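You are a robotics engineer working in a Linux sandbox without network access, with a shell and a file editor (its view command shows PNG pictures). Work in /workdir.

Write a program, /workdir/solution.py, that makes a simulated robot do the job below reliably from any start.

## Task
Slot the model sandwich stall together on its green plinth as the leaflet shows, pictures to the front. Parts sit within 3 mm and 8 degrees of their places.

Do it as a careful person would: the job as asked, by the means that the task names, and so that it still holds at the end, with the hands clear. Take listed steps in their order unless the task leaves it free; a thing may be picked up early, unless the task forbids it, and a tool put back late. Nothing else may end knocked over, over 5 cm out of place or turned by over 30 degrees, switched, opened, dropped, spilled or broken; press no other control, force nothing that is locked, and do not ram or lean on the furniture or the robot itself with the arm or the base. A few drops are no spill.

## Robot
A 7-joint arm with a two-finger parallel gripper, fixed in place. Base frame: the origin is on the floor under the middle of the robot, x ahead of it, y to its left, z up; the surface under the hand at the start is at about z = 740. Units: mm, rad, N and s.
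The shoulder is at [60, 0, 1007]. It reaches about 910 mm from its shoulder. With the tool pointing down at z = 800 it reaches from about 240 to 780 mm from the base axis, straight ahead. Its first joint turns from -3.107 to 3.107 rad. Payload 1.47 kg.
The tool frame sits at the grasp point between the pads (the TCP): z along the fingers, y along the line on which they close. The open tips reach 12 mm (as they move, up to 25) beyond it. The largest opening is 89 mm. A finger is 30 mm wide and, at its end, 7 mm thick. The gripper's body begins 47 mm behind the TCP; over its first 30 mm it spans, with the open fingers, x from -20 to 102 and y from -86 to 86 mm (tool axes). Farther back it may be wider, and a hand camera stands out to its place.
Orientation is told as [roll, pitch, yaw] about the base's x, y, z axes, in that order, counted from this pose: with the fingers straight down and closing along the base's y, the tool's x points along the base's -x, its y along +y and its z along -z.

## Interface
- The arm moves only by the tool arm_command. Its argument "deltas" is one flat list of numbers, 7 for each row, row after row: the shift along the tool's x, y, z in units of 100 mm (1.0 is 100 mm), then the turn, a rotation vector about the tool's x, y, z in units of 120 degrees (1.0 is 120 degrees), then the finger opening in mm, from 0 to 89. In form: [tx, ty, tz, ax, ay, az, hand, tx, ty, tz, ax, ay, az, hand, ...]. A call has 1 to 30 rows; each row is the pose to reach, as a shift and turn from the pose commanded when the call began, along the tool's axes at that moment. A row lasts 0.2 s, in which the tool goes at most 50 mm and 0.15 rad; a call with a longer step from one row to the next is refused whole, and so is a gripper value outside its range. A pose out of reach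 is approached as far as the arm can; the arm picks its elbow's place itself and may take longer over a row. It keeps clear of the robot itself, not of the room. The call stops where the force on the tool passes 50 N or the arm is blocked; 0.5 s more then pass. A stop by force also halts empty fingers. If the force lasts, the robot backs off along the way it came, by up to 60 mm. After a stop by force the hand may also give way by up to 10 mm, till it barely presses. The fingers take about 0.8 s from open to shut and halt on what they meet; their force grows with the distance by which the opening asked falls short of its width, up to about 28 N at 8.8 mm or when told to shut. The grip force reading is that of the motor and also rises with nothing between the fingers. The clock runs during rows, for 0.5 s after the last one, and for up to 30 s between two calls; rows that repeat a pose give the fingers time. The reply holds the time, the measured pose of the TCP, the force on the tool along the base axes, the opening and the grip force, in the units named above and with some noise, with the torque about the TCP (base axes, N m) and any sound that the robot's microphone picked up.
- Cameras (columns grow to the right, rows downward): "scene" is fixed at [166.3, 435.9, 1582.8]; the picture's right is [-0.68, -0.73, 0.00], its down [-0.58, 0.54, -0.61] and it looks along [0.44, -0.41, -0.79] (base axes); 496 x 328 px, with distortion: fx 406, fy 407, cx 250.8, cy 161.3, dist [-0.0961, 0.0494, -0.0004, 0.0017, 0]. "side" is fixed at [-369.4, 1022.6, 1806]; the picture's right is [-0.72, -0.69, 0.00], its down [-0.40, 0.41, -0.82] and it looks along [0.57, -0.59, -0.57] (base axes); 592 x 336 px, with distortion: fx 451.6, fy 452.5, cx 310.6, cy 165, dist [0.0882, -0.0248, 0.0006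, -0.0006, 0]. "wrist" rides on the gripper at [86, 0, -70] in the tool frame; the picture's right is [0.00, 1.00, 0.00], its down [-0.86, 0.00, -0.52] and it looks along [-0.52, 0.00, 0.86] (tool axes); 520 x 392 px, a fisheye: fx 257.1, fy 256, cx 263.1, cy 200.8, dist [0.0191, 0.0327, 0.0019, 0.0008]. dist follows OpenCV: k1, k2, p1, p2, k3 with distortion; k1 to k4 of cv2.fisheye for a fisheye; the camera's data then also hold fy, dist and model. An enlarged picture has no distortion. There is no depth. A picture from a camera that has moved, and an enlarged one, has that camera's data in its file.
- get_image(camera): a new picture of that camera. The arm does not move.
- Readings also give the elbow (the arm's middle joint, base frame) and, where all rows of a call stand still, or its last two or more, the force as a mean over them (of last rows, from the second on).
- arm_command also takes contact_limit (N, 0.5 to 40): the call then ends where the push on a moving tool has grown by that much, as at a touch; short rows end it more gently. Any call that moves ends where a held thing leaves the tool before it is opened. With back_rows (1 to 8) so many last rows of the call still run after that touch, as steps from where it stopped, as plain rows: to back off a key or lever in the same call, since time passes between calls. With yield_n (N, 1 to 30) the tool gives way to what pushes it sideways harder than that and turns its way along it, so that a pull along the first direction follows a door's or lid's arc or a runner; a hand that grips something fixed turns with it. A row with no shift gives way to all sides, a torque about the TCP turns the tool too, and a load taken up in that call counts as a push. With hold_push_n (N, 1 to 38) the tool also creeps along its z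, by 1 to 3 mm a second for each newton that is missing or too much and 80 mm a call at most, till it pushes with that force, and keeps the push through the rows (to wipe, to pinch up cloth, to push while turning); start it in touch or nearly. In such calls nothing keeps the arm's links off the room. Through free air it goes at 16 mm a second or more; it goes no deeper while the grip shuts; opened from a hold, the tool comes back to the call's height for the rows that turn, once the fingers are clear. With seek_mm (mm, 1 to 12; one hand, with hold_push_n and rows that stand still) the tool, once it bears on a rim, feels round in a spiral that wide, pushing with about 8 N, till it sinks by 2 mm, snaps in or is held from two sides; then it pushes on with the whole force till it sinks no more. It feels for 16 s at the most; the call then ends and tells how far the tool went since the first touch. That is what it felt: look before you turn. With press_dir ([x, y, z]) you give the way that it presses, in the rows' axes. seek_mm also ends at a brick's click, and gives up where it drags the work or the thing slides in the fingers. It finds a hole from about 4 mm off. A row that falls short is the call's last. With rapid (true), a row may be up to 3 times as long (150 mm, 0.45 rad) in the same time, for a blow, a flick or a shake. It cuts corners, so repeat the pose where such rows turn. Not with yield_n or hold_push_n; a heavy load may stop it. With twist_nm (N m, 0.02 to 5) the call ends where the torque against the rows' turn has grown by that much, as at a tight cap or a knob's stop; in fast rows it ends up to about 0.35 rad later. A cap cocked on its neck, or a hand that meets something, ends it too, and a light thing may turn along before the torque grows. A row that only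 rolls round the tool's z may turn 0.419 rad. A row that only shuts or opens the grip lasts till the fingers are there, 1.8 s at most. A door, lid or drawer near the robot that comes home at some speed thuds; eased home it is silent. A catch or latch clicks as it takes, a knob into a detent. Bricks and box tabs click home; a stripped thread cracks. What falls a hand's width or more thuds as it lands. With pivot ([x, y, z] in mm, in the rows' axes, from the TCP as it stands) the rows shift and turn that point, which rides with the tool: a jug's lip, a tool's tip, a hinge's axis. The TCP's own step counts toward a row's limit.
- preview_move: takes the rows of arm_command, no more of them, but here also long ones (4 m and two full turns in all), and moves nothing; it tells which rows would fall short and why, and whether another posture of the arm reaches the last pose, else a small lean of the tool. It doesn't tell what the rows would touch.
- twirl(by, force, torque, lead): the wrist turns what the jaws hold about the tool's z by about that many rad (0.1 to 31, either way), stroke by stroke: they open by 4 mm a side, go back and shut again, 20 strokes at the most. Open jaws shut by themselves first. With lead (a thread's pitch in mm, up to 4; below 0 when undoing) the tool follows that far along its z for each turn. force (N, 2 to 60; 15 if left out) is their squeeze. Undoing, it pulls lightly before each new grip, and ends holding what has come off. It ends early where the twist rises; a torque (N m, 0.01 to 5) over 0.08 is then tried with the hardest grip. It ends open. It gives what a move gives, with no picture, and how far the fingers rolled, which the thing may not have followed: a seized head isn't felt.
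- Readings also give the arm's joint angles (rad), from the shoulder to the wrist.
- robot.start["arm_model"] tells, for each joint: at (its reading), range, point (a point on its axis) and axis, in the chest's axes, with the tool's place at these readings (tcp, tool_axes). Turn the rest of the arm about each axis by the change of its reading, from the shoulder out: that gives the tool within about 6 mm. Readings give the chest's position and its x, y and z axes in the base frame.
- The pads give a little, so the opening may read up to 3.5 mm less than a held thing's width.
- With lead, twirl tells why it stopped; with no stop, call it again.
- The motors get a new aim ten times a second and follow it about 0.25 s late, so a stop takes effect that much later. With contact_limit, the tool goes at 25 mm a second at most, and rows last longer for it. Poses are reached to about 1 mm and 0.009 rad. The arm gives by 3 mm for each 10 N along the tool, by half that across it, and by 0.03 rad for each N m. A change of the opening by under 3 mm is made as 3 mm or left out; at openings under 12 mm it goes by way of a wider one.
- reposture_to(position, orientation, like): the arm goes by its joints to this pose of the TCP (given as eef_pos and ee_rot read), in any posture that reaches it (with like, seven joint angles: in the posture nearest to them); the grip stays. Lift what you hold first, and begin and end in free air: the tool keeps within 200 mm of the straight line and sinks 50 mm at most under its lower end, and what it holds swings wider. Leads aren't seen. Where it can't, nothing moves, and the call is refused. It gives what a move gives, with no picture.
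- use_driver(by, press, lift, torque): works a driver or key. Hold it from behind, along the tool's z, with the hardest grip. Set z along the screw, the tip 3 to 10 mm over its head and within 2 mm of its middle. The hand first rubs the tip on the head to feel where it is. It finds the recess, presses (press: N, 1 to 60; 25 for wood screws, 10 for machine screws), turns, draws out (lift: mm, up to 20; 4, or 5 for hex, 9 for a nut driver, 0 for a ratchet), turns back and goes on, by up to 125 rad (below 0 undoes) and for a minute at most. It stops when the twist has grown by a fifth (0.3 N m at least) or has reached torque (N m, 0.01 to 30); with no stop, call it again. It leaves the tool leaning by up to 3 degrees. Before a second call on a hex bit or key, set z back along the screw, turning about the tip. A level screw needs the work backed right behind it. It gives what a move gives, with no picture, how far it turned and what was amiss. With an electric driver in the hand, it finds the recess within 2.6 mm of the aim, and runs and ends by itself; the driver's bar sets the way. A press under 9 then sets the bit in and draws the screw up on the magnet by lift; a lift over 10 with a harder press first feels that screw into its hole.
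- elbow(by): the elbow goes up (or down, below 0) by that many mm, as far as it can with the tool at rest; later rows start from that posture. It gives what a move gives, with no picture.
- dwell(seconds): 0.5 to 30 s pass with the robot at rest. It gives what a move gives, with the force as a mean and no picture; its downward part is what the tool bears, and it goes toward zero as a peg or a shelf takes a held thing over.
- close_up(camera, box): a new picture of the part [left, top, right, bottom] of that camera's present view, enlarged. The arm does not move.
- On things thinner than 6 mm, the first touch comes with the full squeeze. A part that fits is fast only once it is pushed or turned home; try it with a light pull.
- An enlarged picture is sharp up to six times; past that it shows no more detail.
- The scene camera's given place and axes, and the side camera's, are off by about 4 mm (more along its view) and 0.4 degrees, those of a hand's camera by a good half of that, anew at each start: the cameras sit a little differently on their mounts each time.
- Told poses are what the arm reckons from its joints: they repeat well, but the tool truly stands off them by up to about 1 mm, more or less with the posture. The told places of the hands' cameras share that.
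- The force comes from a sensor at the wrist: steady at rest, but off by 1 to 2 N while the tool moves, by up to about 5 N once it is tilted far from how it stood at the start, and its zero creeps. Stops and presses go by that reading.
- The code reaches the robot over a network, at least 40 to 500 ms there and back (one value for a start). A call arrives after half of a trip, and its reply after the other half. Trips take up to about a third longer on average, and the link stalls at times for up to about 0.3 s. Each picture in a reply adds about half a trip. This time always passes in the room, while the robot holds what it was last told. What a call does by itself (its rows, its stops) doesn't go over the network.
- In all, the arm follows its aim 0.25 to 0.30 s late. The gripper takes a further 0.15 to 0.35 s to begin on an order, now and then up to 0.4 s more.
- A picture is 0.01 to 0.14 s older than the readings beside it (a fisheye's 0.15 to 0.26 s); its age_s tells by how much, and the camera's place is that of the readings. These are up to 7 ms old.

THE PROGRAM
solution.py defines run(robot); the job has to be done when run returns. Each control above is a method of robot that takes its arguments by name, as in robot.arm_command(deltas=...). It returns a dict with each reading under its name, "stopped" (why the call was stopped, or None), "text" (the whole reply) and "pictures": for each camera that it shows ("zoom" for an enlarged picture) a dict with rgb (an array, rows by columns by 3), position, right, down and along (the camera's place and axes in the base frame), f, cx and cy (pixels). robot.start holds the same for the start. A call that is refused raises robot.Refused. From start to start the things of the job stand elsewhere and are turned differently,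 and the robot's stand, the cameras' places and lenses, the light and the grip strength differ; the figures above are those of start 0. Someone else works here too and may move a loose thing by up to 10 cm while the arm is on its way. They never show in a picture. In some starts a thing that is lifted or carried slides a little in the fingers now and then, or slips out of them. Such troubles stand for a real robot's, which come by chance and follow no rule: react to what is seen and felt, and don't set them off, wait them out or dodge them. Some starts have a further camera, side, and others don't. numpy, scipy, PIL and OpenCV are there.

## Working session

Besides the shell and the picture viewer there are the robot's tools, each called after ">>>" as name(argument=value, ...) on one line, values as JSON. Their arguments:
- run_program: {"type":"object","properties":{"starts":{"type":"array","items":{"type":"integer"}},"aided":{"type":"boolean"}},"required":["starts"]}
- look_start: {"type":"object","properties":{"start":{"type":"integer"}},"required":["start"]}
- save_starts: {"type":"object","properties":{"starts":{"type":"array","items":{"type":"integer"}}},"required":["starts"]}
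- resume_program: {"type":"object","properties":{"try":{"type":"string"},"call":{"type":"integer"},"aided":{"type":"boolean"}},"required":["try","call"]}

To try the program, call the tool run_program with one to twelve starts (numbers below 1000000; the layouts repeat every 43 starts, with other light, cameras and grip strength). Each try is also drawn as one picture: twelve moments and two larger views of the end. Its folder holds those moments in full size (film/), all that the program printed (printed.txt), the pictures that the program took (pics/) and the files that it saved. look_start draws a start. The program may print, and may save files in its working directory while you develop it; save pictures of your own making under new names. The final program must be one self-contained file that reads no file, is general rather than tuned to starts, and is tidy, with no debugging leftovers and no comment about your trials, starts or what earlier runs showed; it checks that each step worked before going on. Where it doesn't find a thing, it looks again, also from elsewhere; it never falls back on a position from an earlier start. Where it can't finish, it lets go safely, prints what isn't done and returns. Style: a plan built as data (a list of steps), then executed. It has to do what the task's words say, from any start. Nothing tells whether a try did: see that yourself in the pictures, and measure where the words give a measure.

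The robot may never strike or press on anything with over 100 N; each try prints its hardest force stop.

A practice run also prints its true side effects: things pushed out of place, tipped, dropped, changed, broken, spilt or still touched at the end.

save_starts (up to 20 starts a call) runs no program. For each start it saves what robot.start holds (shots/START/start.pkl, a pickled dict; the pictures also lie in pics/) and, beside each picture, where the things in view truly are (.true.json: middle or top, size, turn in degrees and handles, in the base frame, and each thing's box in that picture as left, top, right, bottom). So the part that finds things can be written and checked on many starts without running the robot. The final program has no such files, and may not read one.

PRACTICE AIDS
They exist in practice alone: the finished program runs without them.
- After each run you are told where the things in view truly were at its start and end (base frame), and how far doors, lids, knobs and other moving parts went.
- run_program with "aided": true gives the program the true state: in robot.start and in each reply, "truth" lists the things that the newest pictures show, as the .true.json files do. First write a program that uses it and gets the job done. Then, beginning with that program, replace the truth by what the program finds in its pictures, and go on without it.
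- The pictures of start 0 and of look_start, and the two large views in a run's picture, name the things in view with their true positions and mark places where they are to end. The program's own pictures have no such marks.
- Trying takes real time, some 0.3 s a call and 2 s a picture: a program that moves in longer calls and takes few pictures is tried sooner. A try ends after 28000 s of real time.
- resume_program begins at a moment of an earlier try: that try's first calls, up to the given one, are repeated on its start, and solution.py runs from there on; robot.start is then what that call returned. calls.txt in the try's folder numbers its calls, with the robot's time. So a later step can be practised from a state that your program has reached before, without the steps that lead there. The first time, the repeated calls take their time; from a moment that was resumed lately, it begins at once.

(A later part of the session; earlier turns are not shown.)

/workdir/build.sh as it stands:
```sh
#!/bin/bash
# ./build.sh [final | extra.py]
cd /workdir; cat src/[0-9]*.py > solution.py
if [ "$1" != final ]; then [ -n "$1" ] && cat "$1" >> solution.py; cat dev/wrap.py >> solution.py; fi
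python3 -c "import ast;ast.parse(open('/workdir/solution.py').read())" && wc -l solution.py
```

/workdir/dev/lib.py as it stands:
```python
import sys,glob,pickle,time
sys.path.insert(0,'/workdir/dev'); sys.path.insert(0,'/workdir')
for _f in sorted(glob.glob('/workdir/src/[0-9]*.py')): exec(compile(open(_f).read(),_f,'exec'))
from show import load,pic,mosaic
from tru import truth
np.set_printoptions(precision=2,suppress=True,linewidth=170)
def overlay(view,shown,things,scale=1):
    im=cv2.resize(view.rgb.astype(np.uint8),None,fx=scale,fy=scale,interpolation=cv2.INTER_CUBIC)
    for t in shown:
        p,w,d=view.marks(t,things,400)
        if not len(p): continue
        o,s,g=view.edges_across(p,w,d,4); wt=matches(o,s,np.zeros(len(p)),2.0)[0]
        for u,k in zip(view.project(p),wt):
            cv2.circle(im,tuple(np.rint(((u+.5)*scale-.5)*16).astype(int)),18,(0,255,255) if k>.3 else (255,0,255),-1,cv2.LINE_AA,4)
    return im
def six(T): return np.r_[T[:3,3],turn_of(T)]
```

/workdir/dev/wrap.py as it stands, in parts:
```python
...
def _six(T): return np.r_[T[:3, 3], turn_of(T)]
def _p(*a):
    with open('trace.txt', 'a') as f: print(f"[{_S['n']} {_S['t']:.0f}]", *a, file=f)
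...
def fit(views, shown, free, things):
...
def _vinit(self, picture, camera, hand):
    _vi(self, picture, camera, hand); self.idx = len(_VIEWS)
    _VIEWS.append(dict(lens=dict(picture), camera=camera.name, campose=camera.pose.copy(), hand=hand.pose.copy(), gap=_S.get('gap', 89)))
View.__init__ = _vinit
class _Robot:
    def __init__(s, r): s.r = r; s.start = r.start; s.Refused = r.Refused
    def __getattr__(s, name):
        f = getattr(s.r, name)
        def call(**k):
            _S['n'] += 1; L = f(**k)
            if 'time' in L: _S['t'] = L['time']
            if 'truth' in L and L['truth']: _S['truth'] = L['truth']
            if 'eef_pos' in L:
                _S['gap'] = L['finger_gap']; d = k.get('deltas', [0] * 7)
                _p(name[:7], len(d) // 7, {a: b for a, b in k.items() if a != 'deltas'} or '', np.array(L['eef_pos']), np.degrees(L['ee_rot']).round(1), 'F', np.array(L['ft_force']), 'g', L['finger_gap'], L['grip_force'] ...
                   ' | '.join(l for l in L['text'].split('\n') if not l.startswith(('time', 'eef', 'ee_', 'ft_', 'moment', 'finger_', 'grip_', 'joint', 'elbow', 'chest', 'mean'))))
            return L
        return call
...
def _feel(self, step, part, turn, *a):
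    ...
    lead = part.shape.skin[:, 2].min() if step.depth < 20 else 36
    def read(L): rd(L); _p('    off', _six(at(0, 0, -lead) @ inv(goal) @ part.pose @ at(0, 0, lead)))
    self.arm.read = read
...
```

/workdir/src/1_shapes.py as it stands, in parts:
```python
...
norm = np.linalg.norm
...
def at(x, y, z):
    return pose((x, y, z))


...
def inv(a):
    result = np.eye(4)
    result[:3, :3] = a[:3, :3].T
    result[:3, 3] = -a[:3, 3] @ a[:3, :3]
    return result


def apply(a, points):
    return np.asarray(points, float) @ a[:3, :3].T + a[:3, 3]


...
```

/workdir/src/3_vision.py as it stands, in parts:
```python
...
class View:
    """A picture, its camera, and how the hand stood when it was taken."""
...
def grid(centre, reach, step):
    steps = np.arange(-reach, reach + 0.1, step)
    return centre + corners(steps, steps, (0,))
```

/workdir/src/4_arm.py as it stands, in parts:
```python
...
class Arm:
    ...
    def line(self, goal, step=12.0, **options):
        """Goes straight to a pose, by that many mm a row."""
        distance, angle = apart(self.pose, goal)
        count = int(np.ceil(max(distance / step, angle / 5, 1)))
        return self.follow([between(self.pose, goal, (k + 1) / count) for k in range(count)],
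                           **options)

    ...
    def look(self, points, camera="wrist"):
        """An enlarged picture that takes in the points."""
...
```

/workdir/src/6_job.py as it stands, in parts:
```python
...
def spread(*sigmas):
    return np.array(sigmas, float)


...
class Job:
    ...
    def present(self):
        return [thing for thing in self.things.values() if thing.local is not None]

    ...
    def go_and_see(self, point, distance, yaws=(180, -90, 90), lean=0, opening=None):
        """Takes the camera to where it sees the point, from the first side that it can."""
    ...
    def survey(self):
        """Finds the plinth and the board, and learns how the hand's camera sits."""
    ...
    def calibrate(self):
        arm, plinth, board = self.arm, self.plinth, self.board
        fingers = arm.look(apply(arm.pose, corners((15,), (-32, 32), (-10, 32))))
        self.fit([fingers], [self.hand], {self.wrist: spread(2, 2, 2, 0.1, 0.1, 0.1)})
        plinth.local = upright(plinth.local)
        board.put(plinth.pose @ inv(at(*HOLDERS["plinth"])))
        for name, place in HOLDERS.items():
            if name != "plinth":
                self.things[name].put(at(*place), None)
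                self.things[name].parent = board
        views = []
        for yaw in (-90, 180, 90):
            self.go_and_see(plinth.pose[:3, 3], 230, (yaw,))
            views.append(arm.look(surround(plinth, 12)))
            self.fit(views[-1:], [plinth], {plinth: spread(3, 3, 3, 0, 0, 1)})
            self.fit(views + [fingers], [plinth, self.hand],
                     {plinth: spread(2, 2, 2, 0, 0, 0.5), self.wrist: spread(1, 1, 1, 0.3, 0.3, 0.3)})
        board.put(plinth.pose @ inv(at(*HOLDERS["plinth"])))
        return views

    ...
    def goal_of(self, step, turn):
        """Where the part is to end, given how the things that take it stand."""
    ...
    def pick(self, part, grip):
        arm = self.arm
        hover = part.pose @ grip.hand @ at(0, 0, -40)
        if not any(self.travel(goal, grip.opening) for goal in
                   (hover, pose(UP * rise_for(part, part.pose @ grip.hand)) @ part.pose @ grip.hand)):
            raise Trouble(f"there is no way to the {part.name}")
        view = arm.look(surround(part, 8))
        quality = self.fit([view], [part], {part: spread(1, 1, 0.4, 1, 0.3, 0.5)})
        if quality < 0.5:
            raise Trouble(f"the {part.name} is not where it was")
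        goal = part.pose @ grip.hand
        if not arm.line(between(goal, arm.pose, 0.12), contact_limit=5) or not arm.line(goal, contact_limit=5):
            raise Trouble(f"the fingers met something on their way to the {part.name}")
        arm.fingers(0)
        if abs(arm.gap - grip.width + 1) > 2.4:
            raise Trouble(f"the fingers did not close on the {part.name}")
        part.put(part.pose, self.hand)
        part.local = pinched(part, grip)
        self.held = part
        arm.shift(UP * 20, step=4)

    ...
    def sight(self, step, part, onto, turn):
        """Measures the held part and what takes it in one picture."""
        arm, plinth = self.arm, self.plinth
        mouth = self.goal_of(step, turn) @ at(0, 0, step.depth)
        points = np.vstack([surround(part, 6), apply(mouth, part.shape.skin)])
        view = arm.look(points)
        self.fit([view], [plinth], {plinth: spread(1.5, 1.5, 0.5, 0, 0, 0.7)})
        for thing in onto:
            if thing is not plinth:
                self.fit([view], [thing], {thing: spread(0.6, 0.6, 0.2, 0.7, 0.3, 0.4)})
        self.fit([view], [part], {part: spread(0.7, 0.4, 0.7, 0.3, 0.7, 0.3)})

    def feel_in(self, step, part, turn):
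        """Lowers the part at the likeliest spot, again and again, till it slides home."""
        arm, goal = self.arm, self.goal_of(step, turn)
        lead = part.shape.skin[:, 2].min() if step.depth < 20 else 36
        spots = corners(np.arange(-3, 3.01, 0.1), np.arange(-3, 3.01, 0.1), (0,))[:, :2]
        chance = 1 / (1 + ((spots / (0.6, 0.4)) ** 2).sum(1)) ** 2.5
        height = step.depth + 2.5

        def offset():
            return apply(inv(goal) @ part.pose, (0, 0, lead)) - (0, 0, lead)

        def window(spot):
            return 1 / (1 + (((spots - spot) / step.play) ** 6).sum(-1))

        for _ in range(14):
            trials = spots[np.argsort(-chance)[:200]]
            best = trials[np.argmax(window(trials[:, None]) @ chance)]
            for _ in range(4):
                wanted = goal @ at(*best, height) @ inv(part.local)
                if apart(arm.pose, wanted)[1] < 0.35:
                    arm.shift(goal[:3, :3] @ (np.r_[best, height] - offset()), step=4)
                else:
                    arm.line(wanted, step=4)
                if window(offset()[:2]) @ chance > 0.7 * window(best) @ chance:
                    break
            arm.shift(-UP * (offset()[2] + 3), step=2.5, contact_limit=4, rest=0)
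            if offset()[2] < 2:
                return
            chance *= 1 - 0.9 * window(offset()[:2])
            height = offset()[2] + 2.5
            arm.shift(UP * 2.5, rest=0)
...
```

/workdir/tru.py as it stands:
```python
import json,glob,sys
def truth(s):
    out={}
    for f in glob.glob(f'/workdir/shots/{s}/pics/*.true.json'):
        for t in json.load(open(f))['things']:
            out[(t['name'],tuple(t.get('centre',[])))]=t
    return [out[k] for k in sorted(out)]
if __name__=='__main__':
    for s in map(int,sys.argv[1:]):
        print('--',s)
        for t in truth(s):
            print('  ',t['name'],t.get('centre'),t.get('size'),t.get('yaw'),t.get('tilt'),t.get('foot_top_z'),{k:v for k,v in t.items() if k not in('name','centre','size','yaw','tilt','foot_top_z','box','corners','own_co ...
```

```bash
cd /workdir; python3 - <<'E'
p='src/6_job.py'; s=open(p).read()
s=s.replace("spread(1, 1, 0.4, 1, 0.3, 0.5)","spread(1, 1, 0.1, 1, 0.2, 0.5)")
s=s.replace("spread(1.5, 1.5, 0.5, 0, 0, 0.7)","spread(1, 1, 0, 0, 0, 0.4)")
s=s.replace("spread(0.6, 0.6, 0.2, 0.7, 0.3, 0.4)","spread(0.5, 0.5, 0.1, 0.7, 0.2, 0.4)")
s=s.replace("spread(0.7, 0.4, 0.7, 0.3, 0.7, 0.3)","spread(0.6, 0.4, 0.15, 0.3, 0.3, 0.3)")
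s=s.replace("height = step.depth + 2.5","height = step.depth + 3")
s=s.replace("- offset()), step=4)","- offset()), step=4, contact_limit=4)")
s=s.replace("arm.line(wanted, step=4)","arm.line(wanted, step=4, contact_limit=4)")
s=s.replace('''            self.fit(views + [fingers], [plinth, self.hand],
                     {plinth: spread(2, 2, 2, 0, 0, 0.5), self.wrist: spread(1, 1, 1, 0.3, 0.3, 0.3)})''','''            self.fit(views, [plinth],
                     {plinth: spread(2, 2, 2, 0, 0, 0.5), self.wrist: spread(1, 1, 1, 0.3, 0.3, 0.3)})''')
open(p,'w').write(s)
p='dev/wrap.py'; s=open(p).read()
s=s.replace("""            if 'truth' in L and L['truth']: _S['truth'] = L['truth']
""","""            if L.get('truth') and name == 'close_up': _truth(L['truth'])
""")
s=s.replace("class _Robot:","""def _truth(T):
    job = _S.get('job'); T = T['things'] if isinstance(T, dict) else T; out = []
    for t in T:
        if 'centre' not in t: continue
        key = t['name'] + str(round(t['size'][0])); c = np.array(t['centre'])
        near = [x for x in job.present() if x.name.split()[-1] in t['name'].split() and (x.name.split()[0] in t['name'] or 'side wall' in t['name'] and x.name != 'back wall')] if job else []
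        if not near: continue
        x = min(near, key=lambda x: norm(x.centre - c)); e = x.centre - c
        if x is job.held or norm(e) > 3: out.append(f"{x.name}{'*' * (x is job.held)} true{c} y{t['yaw']} t{t['tilt']} err{e.round(1)}")
    if out: _p('   TRUTH', '; '.join(out))
class _Robot:""")
s=s.replace("""_p(name[:7], len(d) // 7, {a: b for a, b in k.items() if a != 'deltas'} or '', np.array(L['eef_pos']), np.degrees(L['ee_rot']).round(1), 'F', np.array(L['ft_force']), 'g', L['finger_gap'], L['grip_force'], 'j3', round(L['joint angles'][2], 1), L['stopped'] or '',""","""_p('@' + name[:3], len(d) // 7, *[f'{a[:4]}={b}' for a, b in k.items() if a != 'deltas'], np.array(L['eef_pos']), np.degrees(L['ee_rot']).round(1), 'F', np.array(L['ft_force']), 'g', L['finger_gap'], L['grip_force'], (L['stopped'] or '')[:60],""")
s=s.replace("""' | '.join(l for l in L['text'].split('\\n') if not l.startswith(('time', 'eef', 'ee_', 'ft_', 'moment', 'finger_', 'grip_', 'joint', 'elbow', 'chest', 'mean'))))""","""' | '.join(l for l in L['text'].split('\\n') if not l.startswith(('time', 'eef', 'ee_', 'ft_', 'moment', 'finger_', 'grip_', 'joint', 'elbow', 'chest', 'mean', 'stopped', 'truth')))[:200])""")
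s=s.replace("def read(L): rd(L); _p('    off', _six(at(0, 0, -lead) @ inv(goal) @ part.pose @ at(0, 0, lead)))","def read(L): rd(L); _p('    off' + '!' * bool(L['stopped']), _six(at(0, 0, -lead) @ inv(self.goal_of(step, turn)) @ part.pose @ at(0, 0, lead)))")
open(p,'w').write(s)
E
grep -n "_p('@" dev/wrap.py | head -2; ./build.sh
```

```text
47:                _p('@' + name[:3], len(d) // 7, *[f'{a[:4]}={b}' for a, b in k.items() if a != 'deltas'], np.array(L['eef_pos']), np.degrees(L['ee_rot']).round(1), 'F', np.array(L['ft_force']), 'g', L['finger_gap'], L['grip_force'], (L['stopped'] or '')[:60],
1289 solution.py
```

>>> run_program(starts=[2], aided=true)

```text
start 2: the program ran to its end; ended at 44 s after 14 calls; force stops 0; side effects: none; picture: runs/012_start2/film.png
truly, at the start (base frame, mm): stall back wall middle [685.0, 265.0, 788.0], turned -90.0 degrees; stall side wall middle [600.0, 305.0, 791.0], turned -90.0 degrees; stall side wall middle [685.0, -175.0, 791.0], turned -90.0 degrees; dotted stall panel middle [600.0, -135.0, 770.0], turned -90.0 degrees; model chalkboard middle [515.0, -80.0, 771.0], turned -90.0 degrees; dark tree half middle [685.0, -100.0, 787.0], turned -90.0 degrees; stall counter middle [680.0, -10.0, 769.0], turned -90.0 degrees; striped stall roof middle [679.0, 117.0, 774.0], turned -90.0 degrees; stall sign middle [515.0, 265.0, 767.0], turned -90.0 degrees; pale tree half middle [600.0, 225.0, 780.0], turned -90.0 degrees; model table middle [515.0, -130.0, 764.0], turned -90.0 degrees; model parasol middle [515.0, -188.0, 783.0], turned -90.0 degrees; blue napkin middle [594.0, -408.0, 764.0], its own corners [[649.0, -351.0, 779.0], [585.0, -361.0, 753.0], [542.0, -510.0, 773.0], [672.0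, -435.0, 754.0]], 25% lying open; stall plinth middle [550.0, 65.0, 764.0], turned -90.0 degrees
truly, at the end (base frame, mm): stall back wall middle [685.0, 265.0, 788.0], turned -90.0 degrees; stall side wall middle [600.0, 305.0, 791.0], turned -90.0 degrees; stall side wall middle [685.0, -175.0, 791.0], turned -90.0 degrees; dotted stall panel middle [600.0, -135.0, 770.0], turned -90.0 degrees; model chalkboard middle [515.0, -80.0, 771.0], turned -90.0 degrees; dark tree half middle [685.0, -100.0, 787.0], turned -90.0 degrees; stall counter middle [680.0, -10.0, 769.0], turned -90.0 degrees; striped stall roof middle [679.0, 117.0, 774.0], turned -90.0 degrees; stall sign middle [515.0, 265.0, 767.0], turned -90.0 degrees; pale tree half middle [600.0, 225.0, 780.0], turned -90.0 degrees; model table middle [515.0, -130.0, 764.0], turned -90.0 degrees; model parasol middle [515.0, -188.0, 783.0], turned -90.0 degrees; stall parts board middle [595.0, 65.0, 756.0], turned -90.0 degrees; stall leaflet middle [861.0, 67.0, 873.0], turned -93.0 degrees; stall plinth middle [550.0, 65.0, 764.0], turned -90.0 degrees; yellow napkin middle [681.0, 540.0, 763.0], its own corners [[633.0, 555.0, 740.0], [603.0, 506.0, 792.0], [780.0, 519.0, 768.0], [721.0, 505.0, 740.0]], 20% lying open
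, in run
    try: _run0(_Robot(robot))
         ~~~~~^^^^^^^^^^^^^^^
  File "solution.py", line 1209, in run
    job.do(step)
    ~~~~~~^^^^^^
  File "solution.py", line 1173, in do
    self.pick(part, grip)
    ~~~~~~~~~^^^^^^^^^^^^
  File "solution.py", line 1265, in g
    r = f(self, *a, **k)
  File "solution.py", line 1080, in pick
    view = arm.look(surround(part, 8))
  File "solution.py", line 776, in look
    picture = self.robot.close_up(camera=camera, box=box)["pictures"]["zoom"]
              ~~~~~~~~~~~~~~~~~~~^^^^^^^^^^^^^^^^^^^^^^^^
  File "solution.py", line 1254, in call
    if L.get('truth') and name == 'close_up': _truth(L['truth'])
                                              ~~~~~~^^^^^^^^^^^^
  File "solution.py", line 1241, in _truth
    key = t['name'] + str(round(t['size'][0])); c = np.array(t['centre'])
                                ~^^^^^^^^
KeyError: 'size'

calls 14 time 43.4 pics 6 cpu 8
```

```bash
cd /workdir; python3 - <<'E'
p='dev/wrap.py'; s=open(p).read()
s=s.replace("if 'centre' not in t: continue\n        key = t['name'] + str(round(t['size'][0])); c =","if 'centre' not in t or 'yaw' not in t: continue\n        c =")
s=s.replace("t{t['tilt']}","t{t.get('tilt')}")
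s=s.replace("_truth(L['truth'])\n","_truth(L['truth']); _S['truth'] = L['truth']\n")
s=s.replace("gap=_S.get('gap', 89)))","gap=_S.get('gap', 89), truth=_S.get('truth'), call=_S['n']))")
open(p,'w').write(s)
E
./build.sh
```

```text
1289 solution.py
```

>>> run_program(starts=[2], aided=true)

```text
start 2: the program ran to its end; ended at 499 s after 202 calls; force stops 0; side effects: none; picture: runs/013_start2/film.png
truly, at the start (base frame, mm): stall back wall middle [685.0, 265.0, 788.0], turned -90.0 degrees; stall side wall middle [600.0, 305.0, 791.0], turned -90.0 degrees; stall side wall middle [685.0, -175.0, 791.0], turned -90.0 degrees; dotted stall panel middle [600.0, -135.0, 770.0], turned -90.0 degrees; model chalkboard middle [515.0, -80.0, 771.0], turned -90.0 degrees; dark tree half middle [685.0, -100.0, 787.0], turned -90.0 degrees; stall counter middle [680.0, -10.0, 769.0], turned -90.0 degrees; striped stall roof middle [679.0, 117.0, 774.0], turned -90.0 degrees; stall sign middle [515.0, 265.0, 767.0], turned -90.0 degrees; pale tree half middle [600.0, 225.0, 780.0], turned -90.0 degrees; model table middle [515.0, -130.0, 764.0], turned -90.0 degrees; model parasol middle [515.0, -188.0, 783.0], turned -90.0 degrees; blue napkin middle [594.0, -408.0, 764.0], its own corners [[649.0, -351.0, 779.0], [585.0, -361.0, 753.0], [542.0, -510.0, 773.0], [672.0, -435.0, 754.0]], 25% lying open; stall plinth middle [550.0, 65.0, 764.0], turned -90.0 degrees
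truly, at the end (base frame, mm): stall back wall middle [595.0, 105.0, 804.0], turned -90.0 degrees; stall side wall middle [572.0, 152.0, 807.0], turned 180.0 degrees; stall side wall middle [572.0, 58.0, 807.0], turned 180.0 degrees; dotted stall panel middle [549.0, 105.0, 786.0], turned -90.0 degrees; model chalkboard middle [508.0, 144.0, 787.0], turned -91.0 degrees; dark tree half middle [578.0, -1.0, 803.0], turned -90.0 degrees; stall counter middle [549.0, 106.0, 807.0], turned -90.0 degrees; striped stall roof middle [568.0, 105.0, 848.0], turned -90.0 degrees; stall sign middle [569.0, 105.0, 870.0], turned -90.0 degrees; pale tree half middle [578.0, 0.0, 808.0], turned 180.0 degrees; model table middle [519.0, 8.0, 780.0], turned 38.0 degrees; model parasol middle [519.0, 8.0, 818.0], turned -77.0 degrees; stall plinth middle [550.0, 65.0, 764.0], turned -90.0 degrees; stall parts board middle [595.0, 65.0, 756.0], turned -90.0 degrees; stall leaflet middle [861.0, 67.0, 873.0], turned -93.0 degrees; yellow napkin middle [681.0, 540.0, 763.0], its own corners [[633.0, 555.0, 740.0], [603.0, 506.0, 792.0], [780.0, 519.0, 768.0], [721.0, 505.0, 740.0]], 20% lying open
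fitted: back wall
fitted: left wall
fitted: right wall
fitted: dotted panel
fitted: counter
fitted: roof
fitted: sign
fitted: dark tree
fitted: pale tree
fitted: table
fitted: parasol
fitted: chalkboard
calls 202 time 498.9 pics 30 cpu 27
```

```bash
cd /workdir; grep -v "@" runs/013*/trace.txt | grep -v ">> \(pick\|release\|choose\)" | cut -c1-170
```

```text
[4 17]   fit#0 v[1] q=1.00 plinth:[ 1.43 -1.37  1.21  0.    0.   -0.28]
[4 17]   fit#1 v[1] q=1.00 plinth:[ 0.   -0.01  0.04  0.02  0.18 -0.  ]
[4 17] >> calibrate
[5 17]   fit#2 v[2] q=0.94 wrist:[-0.17  1.77  3.8  -0.01 -0.02 -0.06]
[7 22]    TRUTH left wall true[600. 305. 791.] y-90.0 t0 err[1.8 2.3 1.2]; sign true[515. 265. 767.] y-90.0 t0 err[1.6 2.7 1.2]; table true[ 515. -130.  764.] y-90.0 t0 e
[7 22]   fit#3 v[3] q=1.00 plinth:[ 3.94 -0.01 -1.91  0.   -0.    0.06]
[7 22]   fit#4 v[3] q=1.00 plinth:[ 0.42 -0.1   0.07 -0.    0.   -0.  ] wrist:[ 0.03 -0.1  -0.04 -0.13 -0.03 -0.02]
[9 28]    TRUTH left wall true[600. 305. 791.] y-90.0 t0 err[1.8 2.3 1.2]; sign true[515. 265. 767.] y-90.0 t0 err[1.6 2.7 1.2]; table true[ 515. -130.  764.] y-90.0 t0 e
[9 28]   fit#5 v[4] q=1.00 plinth:[-0.81 -1.86 -0.06  0.   -0.    0.  ]
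[9 28]   fit#6 v[3, 4] q=1.00 plinth:[-0.53  1.32 -0.08 -0.    0.   -0.01] wrist:[-0.18 -0.69 -0.44  0.12 -0.07 -0.03]
[11 33]    TRUTH left wall true[600. 305. 791.] y-90.0 t0 err[1.8 2.3 1.2]; sign true[515. 265. 767.] y-90.0 t0 err[1.6 2.7 1.2]; table true[ 515. -130.  764.] y-90.0 t0 
[11 33]   fit#7 v[5] q=1.00 plinth:[ 0.39  0.12 -0.16 -0.    0.   -0.01]
[11 33]   fit#8 v[3, 4, 5] q=1.00 plinth:[-0.22 -0.11  0.21 -0.    0.   -0.  ] wrist:[ 0.02 -0.26 -0.09 -0.1   0.01  0.02]
[11 33] << calibrate (array([-0.3 ,  0.72,  3.22, -0.11, -0.11, -0.09]), array([549.95,  64.36, 771.33,   0.  ,   0.  , -90.24])) cpu 1.6
[11 33] << choose (array([-0.,  0., 77.,  0., -0.,  0.]), 3) cpu 0.0
[14 42]    TRUTH board true[595.  65. 756.] y-90.0 t0 err[-0.  -0.8 -8.7]
[14 42]   fit#9 v[6] q=0.98 back wall:[-0.3  -0.76 -0.    0.11  0.02 -0.  ]
[18 52] >> seat back wall
[20 57]    TRUTH back wall* true[587. 105. 821.] y-90.0 t0 err[-0.  -1.3 -0.7]; board true[595.  65. 756.] y-90.0 t0 err[-0.  -0.8 -8.7]
[20 57]   fit#10 v[7] q=1.00 plinth:[-0.05 -0.1   0.    0.   -0.    0.16]
[20 57]   fit#11 v[7] q=0.90 back wall:[ 0.05 -0.09  0.01  0.17  0.1  -0.08]
[21 60]     off [-0.25  0.47 13.35  0.4  -0.03  0.06]
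[22 61]     off [ 0.19 -0.04 13.45  0.   -0.32  0.06]
[23 64]     off! [ 0.3  -0.14 -0.15  0.   -0.26  0.06]
[25 68] << choose (array([-0.,  0., 80.,  0., -0.,  0.]), 3) cpu 0.0
[27 72]    TRUTH board true[595.  65. 756.] y-90.0 t0 err[-0.  -0.8 -8.7]
[27 72]   fit#12 v[8] q=0.89 left wall:[ 0.09 -1.    0.    0.08 -0.   -0.02]
[31 82] >> seat left wall
[34 95]    TRUTH left wall* true[568. 164. 825.] y180.0 t0 err[ 0.5  0.3 -0.3]; board true[595.  65. 756.] y-90.0 t0 err[-0.  -0.8 -8.7]
[34 95]   fit#13 v[9] q=1.00 plinth:[-0.25 -0.43  0.   -0.    0.   -0.1 ]
[34 95]   fit#14 v[9] q=1.00 left wall:[ 0.16 -0.03  0.05  0.19  0.21  0.06]
[35 98]     off [-0.11 -0.58 12.53  0.04  0.08 -0.06]
[36 99]     off [ 0.88  0.02 13.73  0.04  0.08 -0.06]
[37 101]     off! [-0.31  0.42  7.63  0.04  0.13 -0.06]
[38 102]     off [ 0.38  0.22 10.53  0.04  0.08 -0.06]
[39 104]     off [ 0.38  0.22 10.33  0.04  0.08 -0.06]
[40 106]     off [-0.61 -0.09  9.43  0.04  0.08 -0.06]
[41 107]     off! [-0.41 -0.49  8.13  0.04  0.08 -0.06]
[42 108]     off [-0.71 -0.39 10.43  0.04  0.08 -0.06]
[43 110]     off [ 0.28  0.42 11.33  0.04  0.08 -0.06]
[44 111]     off [ 0.58  0.22 10.13  0.04  0.08 -0.06]
[45 113]     off [-0.41 -0.29 10.13  0.04  0.08 -0.06]
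[46 114]     off [-0.31 -0.28 11.13  0.04  0.08 -0.06]
[47 116]     off! [-0.21  0.19  7.83  0.16  0.08 -0.06]
[48 117]     off [-0.41 -0.29 10.43  0.04  0.08 -0.06]
[49 119]     off [ 0.38  0.32 10.13  0.04  0.08 -0.06]
[50 120]     off [-0.51 -0.09 10.93  0.04  0.08 -0.06]
[51 123]     off! [-0.41  0.09 -0.27  0.16  0.08 -0.06]
[53 127] << choose (array([-0.,  0., 80.,  0., -0.,  0.]), 3) cpu 0.0
[56 135]    TRUTH board true[595.  65. 756.] y-90.0 t0 err[-0.  -0.8 -8.7]
[56 135]   fit#15 v[10] q=0.88 right wall:[-0.04  0.5   0.    0.07  0.01 -0.06]
[60 145] >> seat right wall
[63 155]    TRUTH right wall* true[567.  45. 825.] y180.0 t0 err[-0.  -0.4 -1.2]; board true[595.  65. 756.] y-90.0 t0 err[-0.  -0.8 -8.7]
[63 155]   fit#16 v[11] q=1.00 plinth:[ 0.06  0.62  0.   -0.    0.   -0.19]
[63 155]   fit#17 v[11] q=0.99 right wall:[0.39 0.01 0.05 0.2  0.1  0.05]
[64 158]     off [-0.08 -0.7  13.47  0.15  0.12 -0.09]
[65 160]     off [ 0.41  0.91 13.67  0.15  0.12 -0.09]
[66 161]     off [-0.08 -0.6  12.57  0.15  0.12 -0.09]
[67 163]     off [-0.59  0.2  12.47  0.15  0.12 -0.09]
[68 164]     off! [ 0.02 -0.17  8.17  0.04  0.12 -0.09]
[69 166]     off [-0.29  0.3  10.57  0.15  0.12 -0.09]
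[70 167]     off [-0.39  0.3  10.47  0.15  0.12 -0.09]
[71 170]     off! [ 0.61  0.23  0.17  0.04  0.12 -0.09]
[73 174] << choose (array([-0.,  0., 45.,  0., -0.,  0.]), 3) cpu 0.1
[75 181]    TRUTH board true[595.  65. 756.] y-90.0 t0 err[-0.  -0.8 -8.7]
[75 181]   fit#18 v[12] q=0.98 dotted panel:[ 0.27  0.58  0.   -0.02  0.01 -0.02]
[79 191] >> seat dotted panel
[82 200]    TRUTH dotted panel* true[538. 106. 805.] y-91.0 t0 err[ 0.4 -1.3 -1.6]; board true[595.  65. 756.] y-90.0 t0 err[-0.  -0.8 -8.7]
[82 200]   fit#19 v[13] q=1.00 plinth:[ 0.78 -0.33  0.    0.   -0.    0.16]
[82 200]   fit#20 v[13] q=0.94 dotted panel:[ 0.43 -0.1   0.04  0.14  0.14 -0.07]
[83 203]     off [-0.55  0.12 13.45 -0.08  0.2   0.02]
[84 206]     off! [-0.45  0.52 -0.45 -0.08  0.2   0.02]
[86 210] << choose (array([-0.,  0., 22.,  0., -0.,  0.]), 24) cpu 0.0
[88 215]    TRUTH board true[595.  65. 756.] y-90.0 t0 err[-0.  -0.8 -8.7]
[88 215]   fit#21 v[14] q=0.96 counter:[ 0.02  0.09 -0.   -0.05  0.14  0.03]
[92 224] >> seat counter
[94 230]    TRUTH counter* true[524. 105. 822.] y-90.0 t1 err[ 0.2 -1.1 -1.2]; board true[595.  65. 756.] y-90.0 t0 err[-0.  -0.8 -8.7]
[94 230]   fit#22 v[15] q=0.96 plinth:[-0.8   0.28  0.   -0.    0.   -0.09]
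[94 230]   fit#23 v[15] q=0.97 dotted panel:[ 0.45  0.06  0.02  0.07  0.05 -0.02]
[94 230]   fit#24 v[15] q=0.65 counter:[ 0.76 -0.25  0.13 -0.05 -0.27 -0.01]
[95 234]     off [ 0.12  0.03  9.12 -0.16 -0.21  0.18]
[96 236]     off [-0.02  0.76 -0.68 -0.1  -0.1   0.18]
[98 241] << choose (array([-0.,  0., 30.,  0., -0.,  0.]), 13) cpu 0.0
[100 245]    TRUTH board true[595.  65. 756.] y-90.0 t0 err[-0.  -0.8 -8.7]
[100 245]   fit#25 v[16] q=0.90 roof:[-0.35 -0.52  0.02  0.02  0.1  -0.  ]
[104 255] >> seat roof
[106 259]    TRUTH roof* true[522. 104. 868.] y-90.0 t0 err[-0.1 -0.5 -0.8]; board true[595.  65. 756.] y-90.0 t0 err[-0.  -0.8 -8.7]
[106 259]   fit#26 v[17] q=1.00 plinth:[ 0.46 -0.03  0.    0.   -0.    0.03]
[106 259]   fit#27 v[17] q=0.97 left wall:[ 0.01  0.1   0.01 -0.26  0.02 -0.05]
[106 259]   fit#28 v[17] q=0.95 right wall:[ 0.37  0.22  0.    0.02  0.   -0.1 ]
[106 259]   fit#29 v[17] q=0.93 roof:[ 0.19 -0.19  0.11  0.03  0.12 -0.16]
[107 264]     off [-0.13  0.2   8.76  0.06  0.03  0.06]
[108 266]     off! [ 0.03  0.7  -0.24  0.06  0.08  0.06]
[110 271] << choose (array([-0.,  0., 37.,  0., -0.,  0.]), 3) cpu 0.0
[112 275]    TRUTH board true[595.  65. 756.] y-90.0 t0 err[-0.  -0.8 -8.7]
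[112 275]   fit#30 v[18] q=0.96 sign:[-0.24 -0.68  0.    0.31 -0.    0.05]
[116 285] >> seat sign
[118 290]    TRUTH sign* true[556. 105. 889.] y-90.0 t1 err[-0.  -1.2 -0.6]; board true[595.  65. 756.] y-90.0 t0 err[-0.  -0.8 -8.7]
[118 290]   fit#31 v[19] q=1.00 plinth:[-0.79  0.11  0.   -0.    0.   -0.06]
[118 290]   fit#32 v[19] q=0.90 roof:[ 0.54  0.31 -0.04 -0.    0.12 -0.14]
[118 290]   fit#33 v[19] q=0.94 sign:[-0.22 -0.11  0.02  0.19  0.02 -0.04]
[119 293]     off [-1.19 -0.06 13.12 -0.3   0.38 -0.03]
[120 295]     off! [-0.94  0.49  0.62 -0.24  0.32 -0.03]
[122 299] << choose (array([-0.,  0., 61.,  0., -0.,  0.]), 3) cpu 0.0
[124 303]    TRUTH board true[595.  65. 756.] y-90.0 t0 err[-0.  -0.8 -8.7]
[124 303]   fit#34 v[20] q=0.93 dark tree:[ 0.22  0.01  0.01 -0.23  0.01 -0.24]
[128 313] >> seat dark tree
[130 317]    TRUTH dark tree* true[569.   0. 820.] y-90.0 t1 err[-0.4 -1.6 -0.7]; board true[595.  65. 756.] y-90.0 t0 err[-0.  -0.8 -8.7]
[130 317]   fit#35 v[21] q=1.00 plinth:[ 0.75  0.24  0.   -0.    0.   -0.1 ]
[130 317]   fit#36 v[21] q=0.98 dark tree:[-0.27 -0.02  0.01  0.36  0.01  0.11]
[131 320]     off [-0.32  0.08 12.45  0.11 -0.19  0.17]
[132 322]     off! [ 0.08  0.58 -0.25  0.11 -0.19  0.17]
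[134 326] << choose (array([20.5,  0. , 67. ,  0. , -0. ,  0. ]), 3) cpu 0.9
[136 333]    TRUTH board true[595.  65. 756.] y-90.0 t0 err[-0.  -0.8 -8.7]
[136 333]   fit#37 v[22] q=0.97 pale tree:[-0.09 -0.29  0.    0.47 -0.    0.25]
[140 343] >> seat pale tree
[142 350]    TRUTH pale tree* true[564.  -1. 886.] y-180.0 t0 err[ 0.1 -0.6 -0.7]; board true[595.  65. 756.] y-90.0 t0 err[-0.  -0.8 -8.7]
[142 350]   fit#38 v[23] q=1.00 plinth:[-0.27  0.2   0.   -0.    0.   -0.01]
[142 350]   fit#39 v[23] q=0.54 dark tree:[-0.39  0.    0.   -1.6  -0.03  0.04]
[142 350]   fit#40 v[23] q=0.95 pale tree:[ 0.14 -0.12  0.03  0.1  -0.07 -0.03]
[143 353]     off [-0.05 -0.27 75.3   0.11  0.46 -0.12]
[144 360]     off [ 0.18  0.43  1.78  0.11  0.41 -0.12]
[145 362]     off! [-0.24 -0.77  0.3   0.11  0.46 -0.12]
[147 366] << choose (array([-0.  ,  0.  , 39.75,  0.  , -0.  ,  0.  ]), 34) cpu 0.1
[149 372]    TRUTH board true[595.  65. 756.] y-90.0 t0 err[-0.  -0.8 -8.7]
[149 372]   fit#41 v[24] q=0.79 table:[ 0.09  0.4   0.01  0.18 -0.02 -0.03]
[153 382] >> seat table
[157 398]    TRUTH table* true[492.   7. 802.] y37.0 t1 err[ 0.9 -0.6 -2.4]; board true[595.  65. 756.] y-90.0 t0 err[-0.  -0.8 -8.7]
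[157 398]   fit#42 v[25] q=1.00 plinth:[ 0.    0.51  0.    0.   -0.    0.03]
[157 398]   fit#43 v[25] q=0.56 table:[ 0.7  -0.2   0.05 -0.02 -0.04  0.01]
[158 401]     off [ 0.1   0.26 12.82  0.01  0.06 -0.  ]
[159 403]     off [ 0.31 -0.14 -1.98  0.01  0.17 -0.  ]
[161 408] << choose (array([-0.  ,  0.  , 71.62,  0.  , -0.  ,  0.  ]), 46) cpu 0.0
[164 422]    TRUTH board true[595.  65. 756.] y-90.0 t0 err[-0.  -0.8 -8.7]
[164 422]   fit#44 v[26] q=0.78 parasol:[ 1.53  0.79  0.02 -0.6   0.19  0.02]
[168 432] >> seat parasol
[170 436]    TRUTH parasol* true[507.   9. 845.] y-75.0 t2 err[-0.1 -2.5 -0.9]; board true[595.  65. 756.] y-90.0 t0 err[-0.  -0.8 -8.7]
[170 436]   fit#45 v[27] q=1.00 plinth:[ 0.28 -0.73  0.   -0.    0.   -0.07]
[170 436]   fit#46 v[27] q=0.94 table:[-0.48  0.27  0.    0.13 -0.01  0.02]
[170 436]   fit#47 v[27] q=0.80 parasol:[-0.07 -0.42  0.02 -0.56  0.29  0.  ]
[171 439]     off [ 0.3   0.57 15.07  0.04 -0.16  0.05]
[172 441]     off! [ 0.5   0.47  9.47  0.04 -0.16  0.05]
[173 442]     off [ 0.5   0.77 11.57  0.04 -0.16  0.05]
[174 443]     off [-0.29 -1.03 12.57  0.04 -0.16  0.05]
[175 445]     off! [-0.39 -1.13 11.47  0.04 -0.16  0.05]
[176 446]     off [-0.49 -0.83 13.47  0.04 -0.16  0.05]
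[177 448]     off [-0.1   0.37 14.07  0.04 -0.16  0.05]
[178 450]     off! [ 0.4   0.47  9.67  0.04 -0.16  0.05]
[179 451]     off [-0.6   0.06 11.77  0.04 -0.16  0.05]
[180 452]     off [-0.4   0.17 11.87  0.04 -0.16  0.05]
[181 454]     off! [-0.4   0.17 11.07  0.04 -0.16  0.05]
[182 455]     off [-0.3   0.27 14.17  0.04 -0.16  0.05]
[183 456]     off [-1.8   0.55 13.07  0.04 -0.16  0.05]
[184 458]     off! [-2.7   0.35 11.47  0.04 -0.16  0.05]
[185 459]     off [-2.4   0.35 13.57  0.04 -0.16  0.05]
[186 461]     off [ 1.61 -0.72 14.17  0.04 -0.16  0.05]
[187 464]     off [ 1.61 -0.52 -3.03  0.04 -0.16  0.05]
[189 468] << choose (array([-4.,  0., 56.,  0., -0.,  0.]), 3) cpu 0.6
[191 472]    TRUTH parasol true[519.   8. 818.] y-77.0 t2 err[-0.2 -1.6  6.8]; board true[595.  65. 756.] y-90.0 t0 err[-0.  -0.8 -8.7]
[191 472]   fit#48 v[28] q=0.90 chalkboard:[0.38 0.29 0.01 0.49 0.01 0.16]
[195 482] >> seat chalkboard
[197 488]    TRUTH chalkboard* true[499. 143. 806.] y-90.0 t0 err[ 0.  -0.  -0.9]; parasol true[519.   8. 818.] y-77.0 t2 err[-0.2 -1.6  6.8]; board true[595.  65. 756.] 
[197 488]   fit#49 v[29] q=1.00 plinth:[ 0.18 -0.46  0.    0.   -0.    0.1 ]
[197 488]   fit#50 v[29] q=0.92 chalkboard:[0.47 0.05 0.06 0.45 0.06 0.3 ]
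[198 490]     off [ 0.22  0.68 13.23  0.43  0.07  0.33]
[199 492]     off [-0.26 -0.27 13.25  0.08 -0.21 -0.18]
[200 494]     off! [-0.26  0.33 -0.25  0.08 -0.21 -0.18]
```

View /workdir/runs/013_start2/film.png

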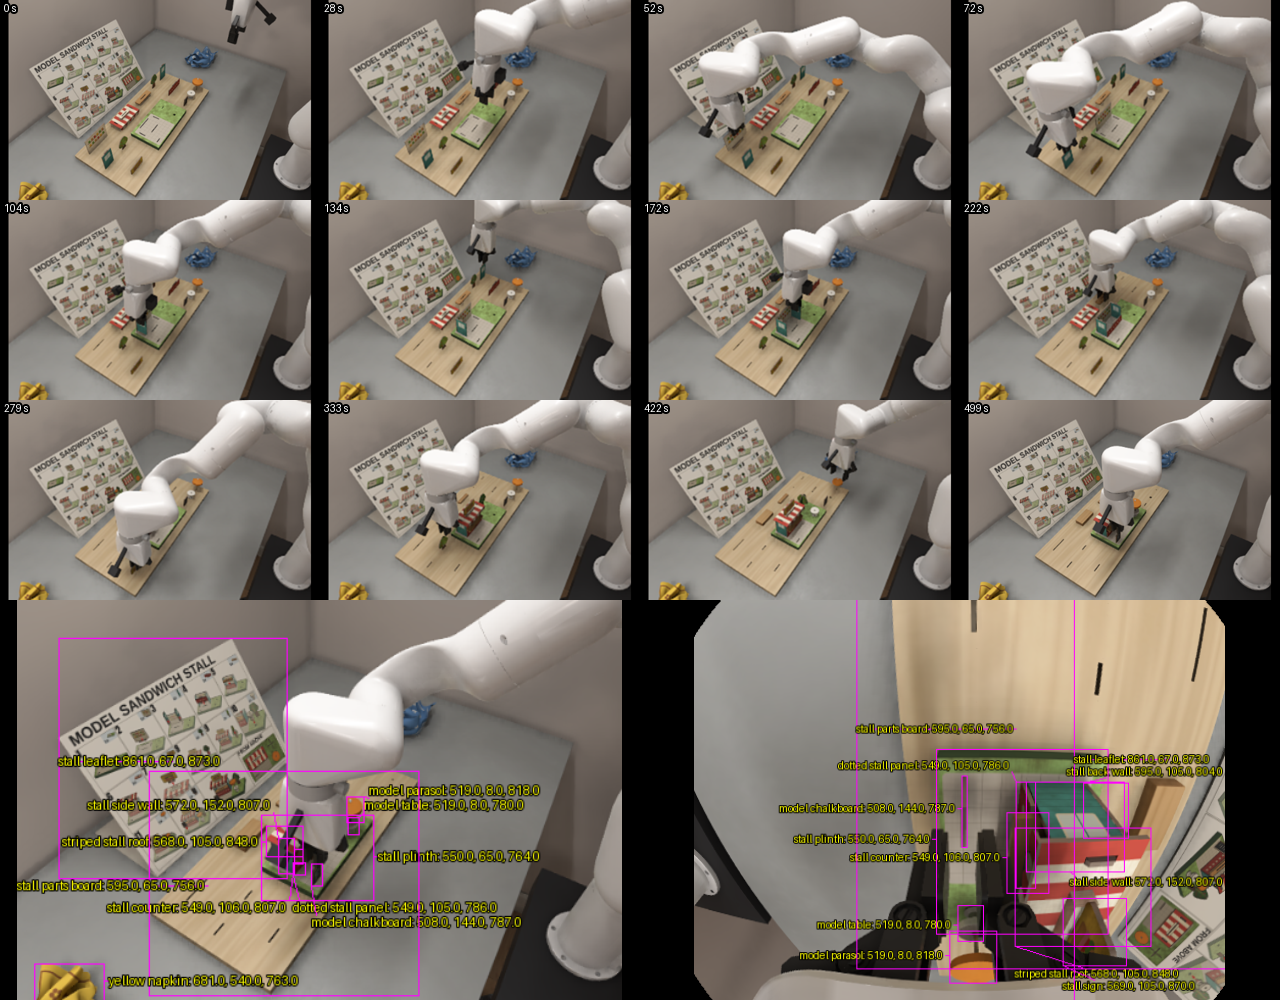

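```bash
cd /workdir/dev; python3 rv.py 013 3 520 24 39 41 43 44 47
```

```text
(no output)
```

View /workdir/m.png

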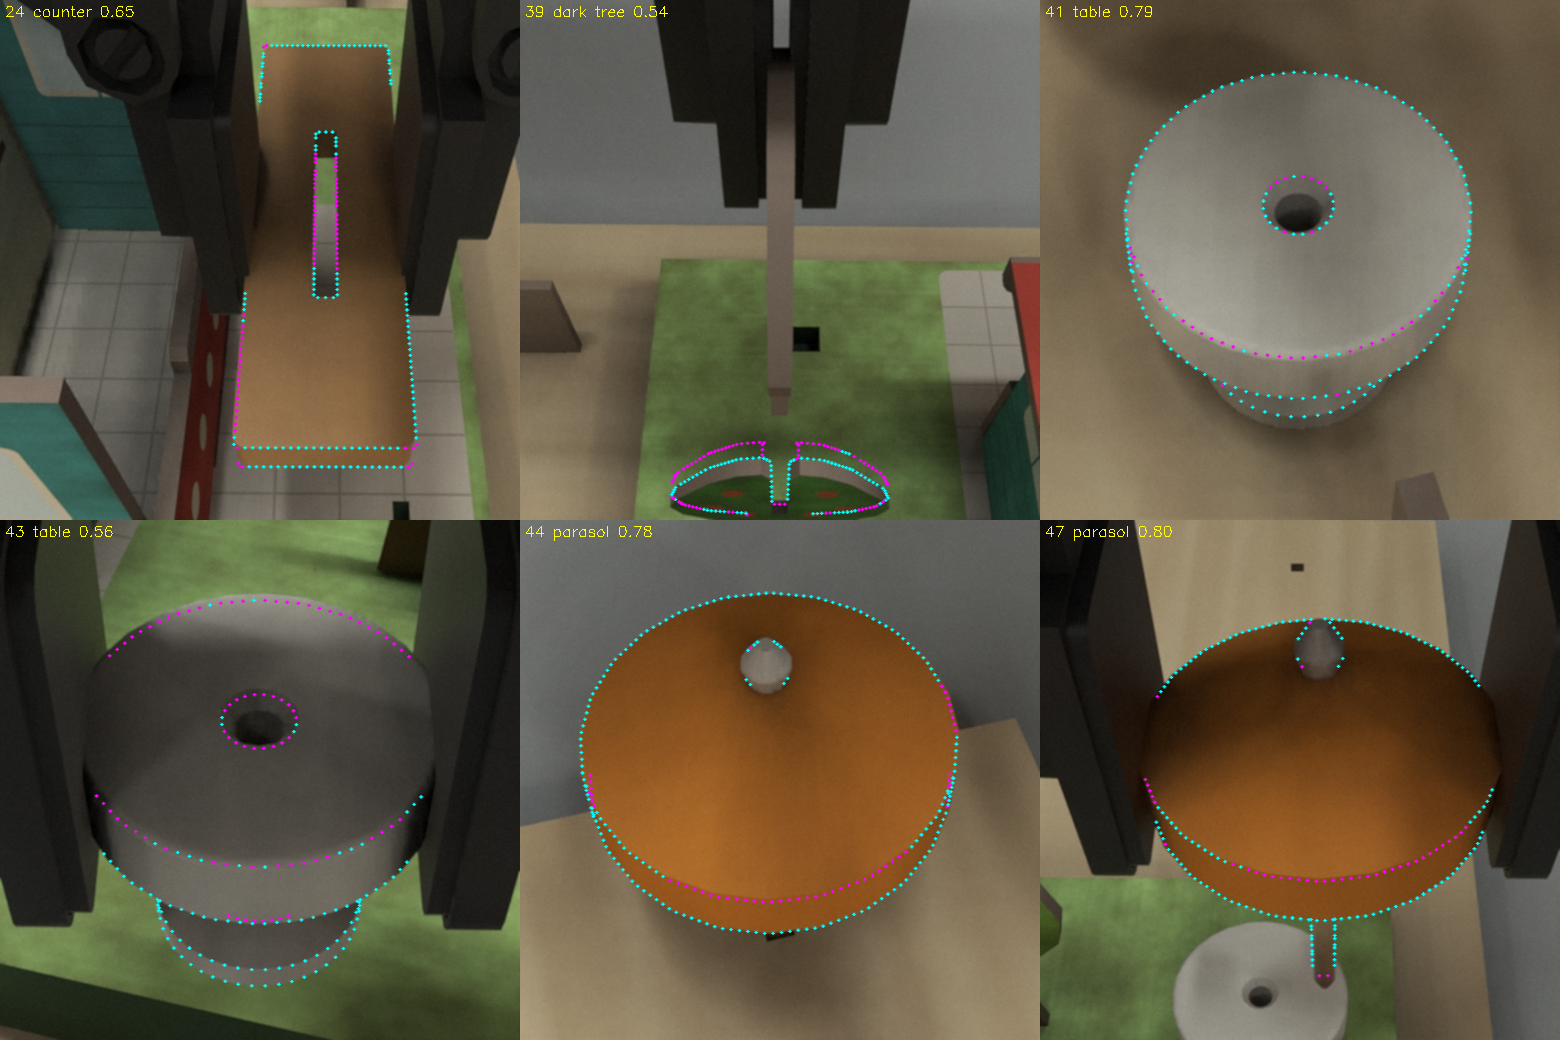

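```bash
cd /workdir; python3 - <<'E'
from tru import truth
import numpy as np
for s in range(43):
    T={t['name']:t for t in truth(s)}
    c=T['model chalkboard']['centre']; b=np.array([c[0]+80,c[1]+145])
    nap=T.get('blue napkin'); out=[]
    for n in('model table','model parasol'):
        t=T.get(n)
        if t is None: out.append(n[6:]+' unseen'); continue
        if t['tilt']>10:
            p=np.array(t['centre'][:2]); d=np.linalg.norm(p-np.array(nap['centre'][:2])) if nap else -1
            out.append(f"{n[6:]} t{t['tilt']} y{t['yaw']:.0f} rel{(p-b).round().astype(int)} nap{d:.0f}")
    if out: print(s,b.astype(int),*out,sep='  ')
E
cat > dev/g1.py <<'E'

def run(robot):
    job = Job(robot); arm = job.arm
    H, W = arm.lenses['scene']['rgb'].shape[:2]
    for box in ([0, 0, W // 2, H // 2], [W // 2, 0, W, H // 2], [0, H // 2, W // 2, H], [W // 2, H // 2, W, H]):
        View(robot.close_up(camera='scene', box=box)['pictures']['zoom'], arm.cameras['scene'], job.hand)
    job.survey()
    T = robot.start['truth']; T = T['things'] if isinstance(T, dict) else T
    for x in (-150, 150):
        p = apply(job.board.pose, (x, 0, 0)); job.go_and_see(p, 330, (-90, 90)); arm.look(grid(p, 170, 170))
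    rnd = np.random.default_rng(1)
    for t in T:
        if t['name'] in ('model table', 'model parasol') and t['tilt'] > 10:
            c = np.array(t['centre']); p = c + np.r_[rnd.uniform(-70, 70, 2), 0]; p[2] = 750
            job.go_and_see(p, 300, (-90, 90)); arm.look(grid(p, 170, 170))
            for yaws in ((-90, 90), (180, 135)):
                job.go_and_see(c, 200, yaws); arm.look(grid(c, 50, 50))
E
./build.sh dev/g1.py
```

```text
0  [595 115]  parasol t144 y0 rel[-219 -367] nap242
1  [595 115]  parasol t51 y-16 rel[ -62 -277] nap-1
3  [645 165]  parasol t51 y29 rel[-116 -278] nap-1
5  [645 115]  parasol t144 y111 rel[-282 -263] nap-1
6  [645 115]  parasol t144 y-158 rel[-229 -270] nap-1
7  [595 115]  table t180 y-137 rel[  13 -379] nap94  parasol t144 y-4 rel[-140 -400] nap157
8  [595 115]  table t180 y-20 rel[ -67 -348] nap-1  parasol t144 y-97 rel[-126 -370] nap-1
9  [645  65]  table t180 y-14 rel[  19 -364] nap110  parasol t51 y-32 rel[-127 -278] nap231
12  [645 115]  table t180 y166 rel[ -50 -352] nap-1  parasol t144 y161 rel[  40 -349] nap-1
15  [595 115]  parasol t144 y-96 rel[-111 -343] nap-1
17  [645 115]  parasol t144 y-40 rel[-246 -254] nap-1
18  [595 165]  parasol t51 y-170 rel[ -99 -276] nap-1
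19  [645  65]  table t180 y-95 rel[-213 -242] nap-1  parasol t51 y-153 rel[ -65 -277] nap-1
20  [645 115]  parasol t51 y-114 rel[ -68 -278] nap-1
21  [595 215]  parasol t51 y100 rel[ -97 -277] nap-1
22  [645 115]  table t180 y85 rel[-198 -135] nap-1
24  [595 215]  table t180 y-37 rel[-171 -358] nap205  parasol t51 y111 rel[ 125 -261] nap247
26  [595 115]  table t76 y-12 rel[-226  -69] nap-1  parasol t51 y-54 rel[ -86 -288] nap-1
27  [595 115]  parasol t51 y-117 rel[ -78 -276] nap-1
28  [595 165]  table t180 y2 rel[ -36 -365] nap-1  parasol t144 y100 rel[ -62 -412] nap-1
29  [645 215]  table t180 y115 rel[-200 -192] nap344
30  [645 165]  table t180 y28 rel[-202   21] nap-1  parasol t144 y-118 rel[-215 -234] nap-1
31  [645 115]  parasol t51 y-52 rel[ -59 -278] nap-1
33  [595 115]  parasol t144 y102 rel[-216 -297] nap-1
34  [645 115]  parasol t51 y107 rel[-103 -277] nap-1
35  [645 165]  parasol t144 y-114 rel[ -93 -368] nap-1
36  [645  15]  table t180 y-70 rel[-202 -218] nap-1  parasol t51 y-114 rel[ 127 -277] nap-1
37  [645  65]  table t180 y-126 rel[-204 -144] nap-1  parasol t144 y-127 rel[ -18 -409] nap-1
38  [595 165]  table t180 y-138 rel[-211 -211] nap335
39  [595 115]  table t180 y160 rel[-211  -94] nap432
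42  [645  15]  table t180 y39 rel[-215 -224] nap-1  parasol t144 y29 rel[-109 -455] nap-1
1306 solution.py
```

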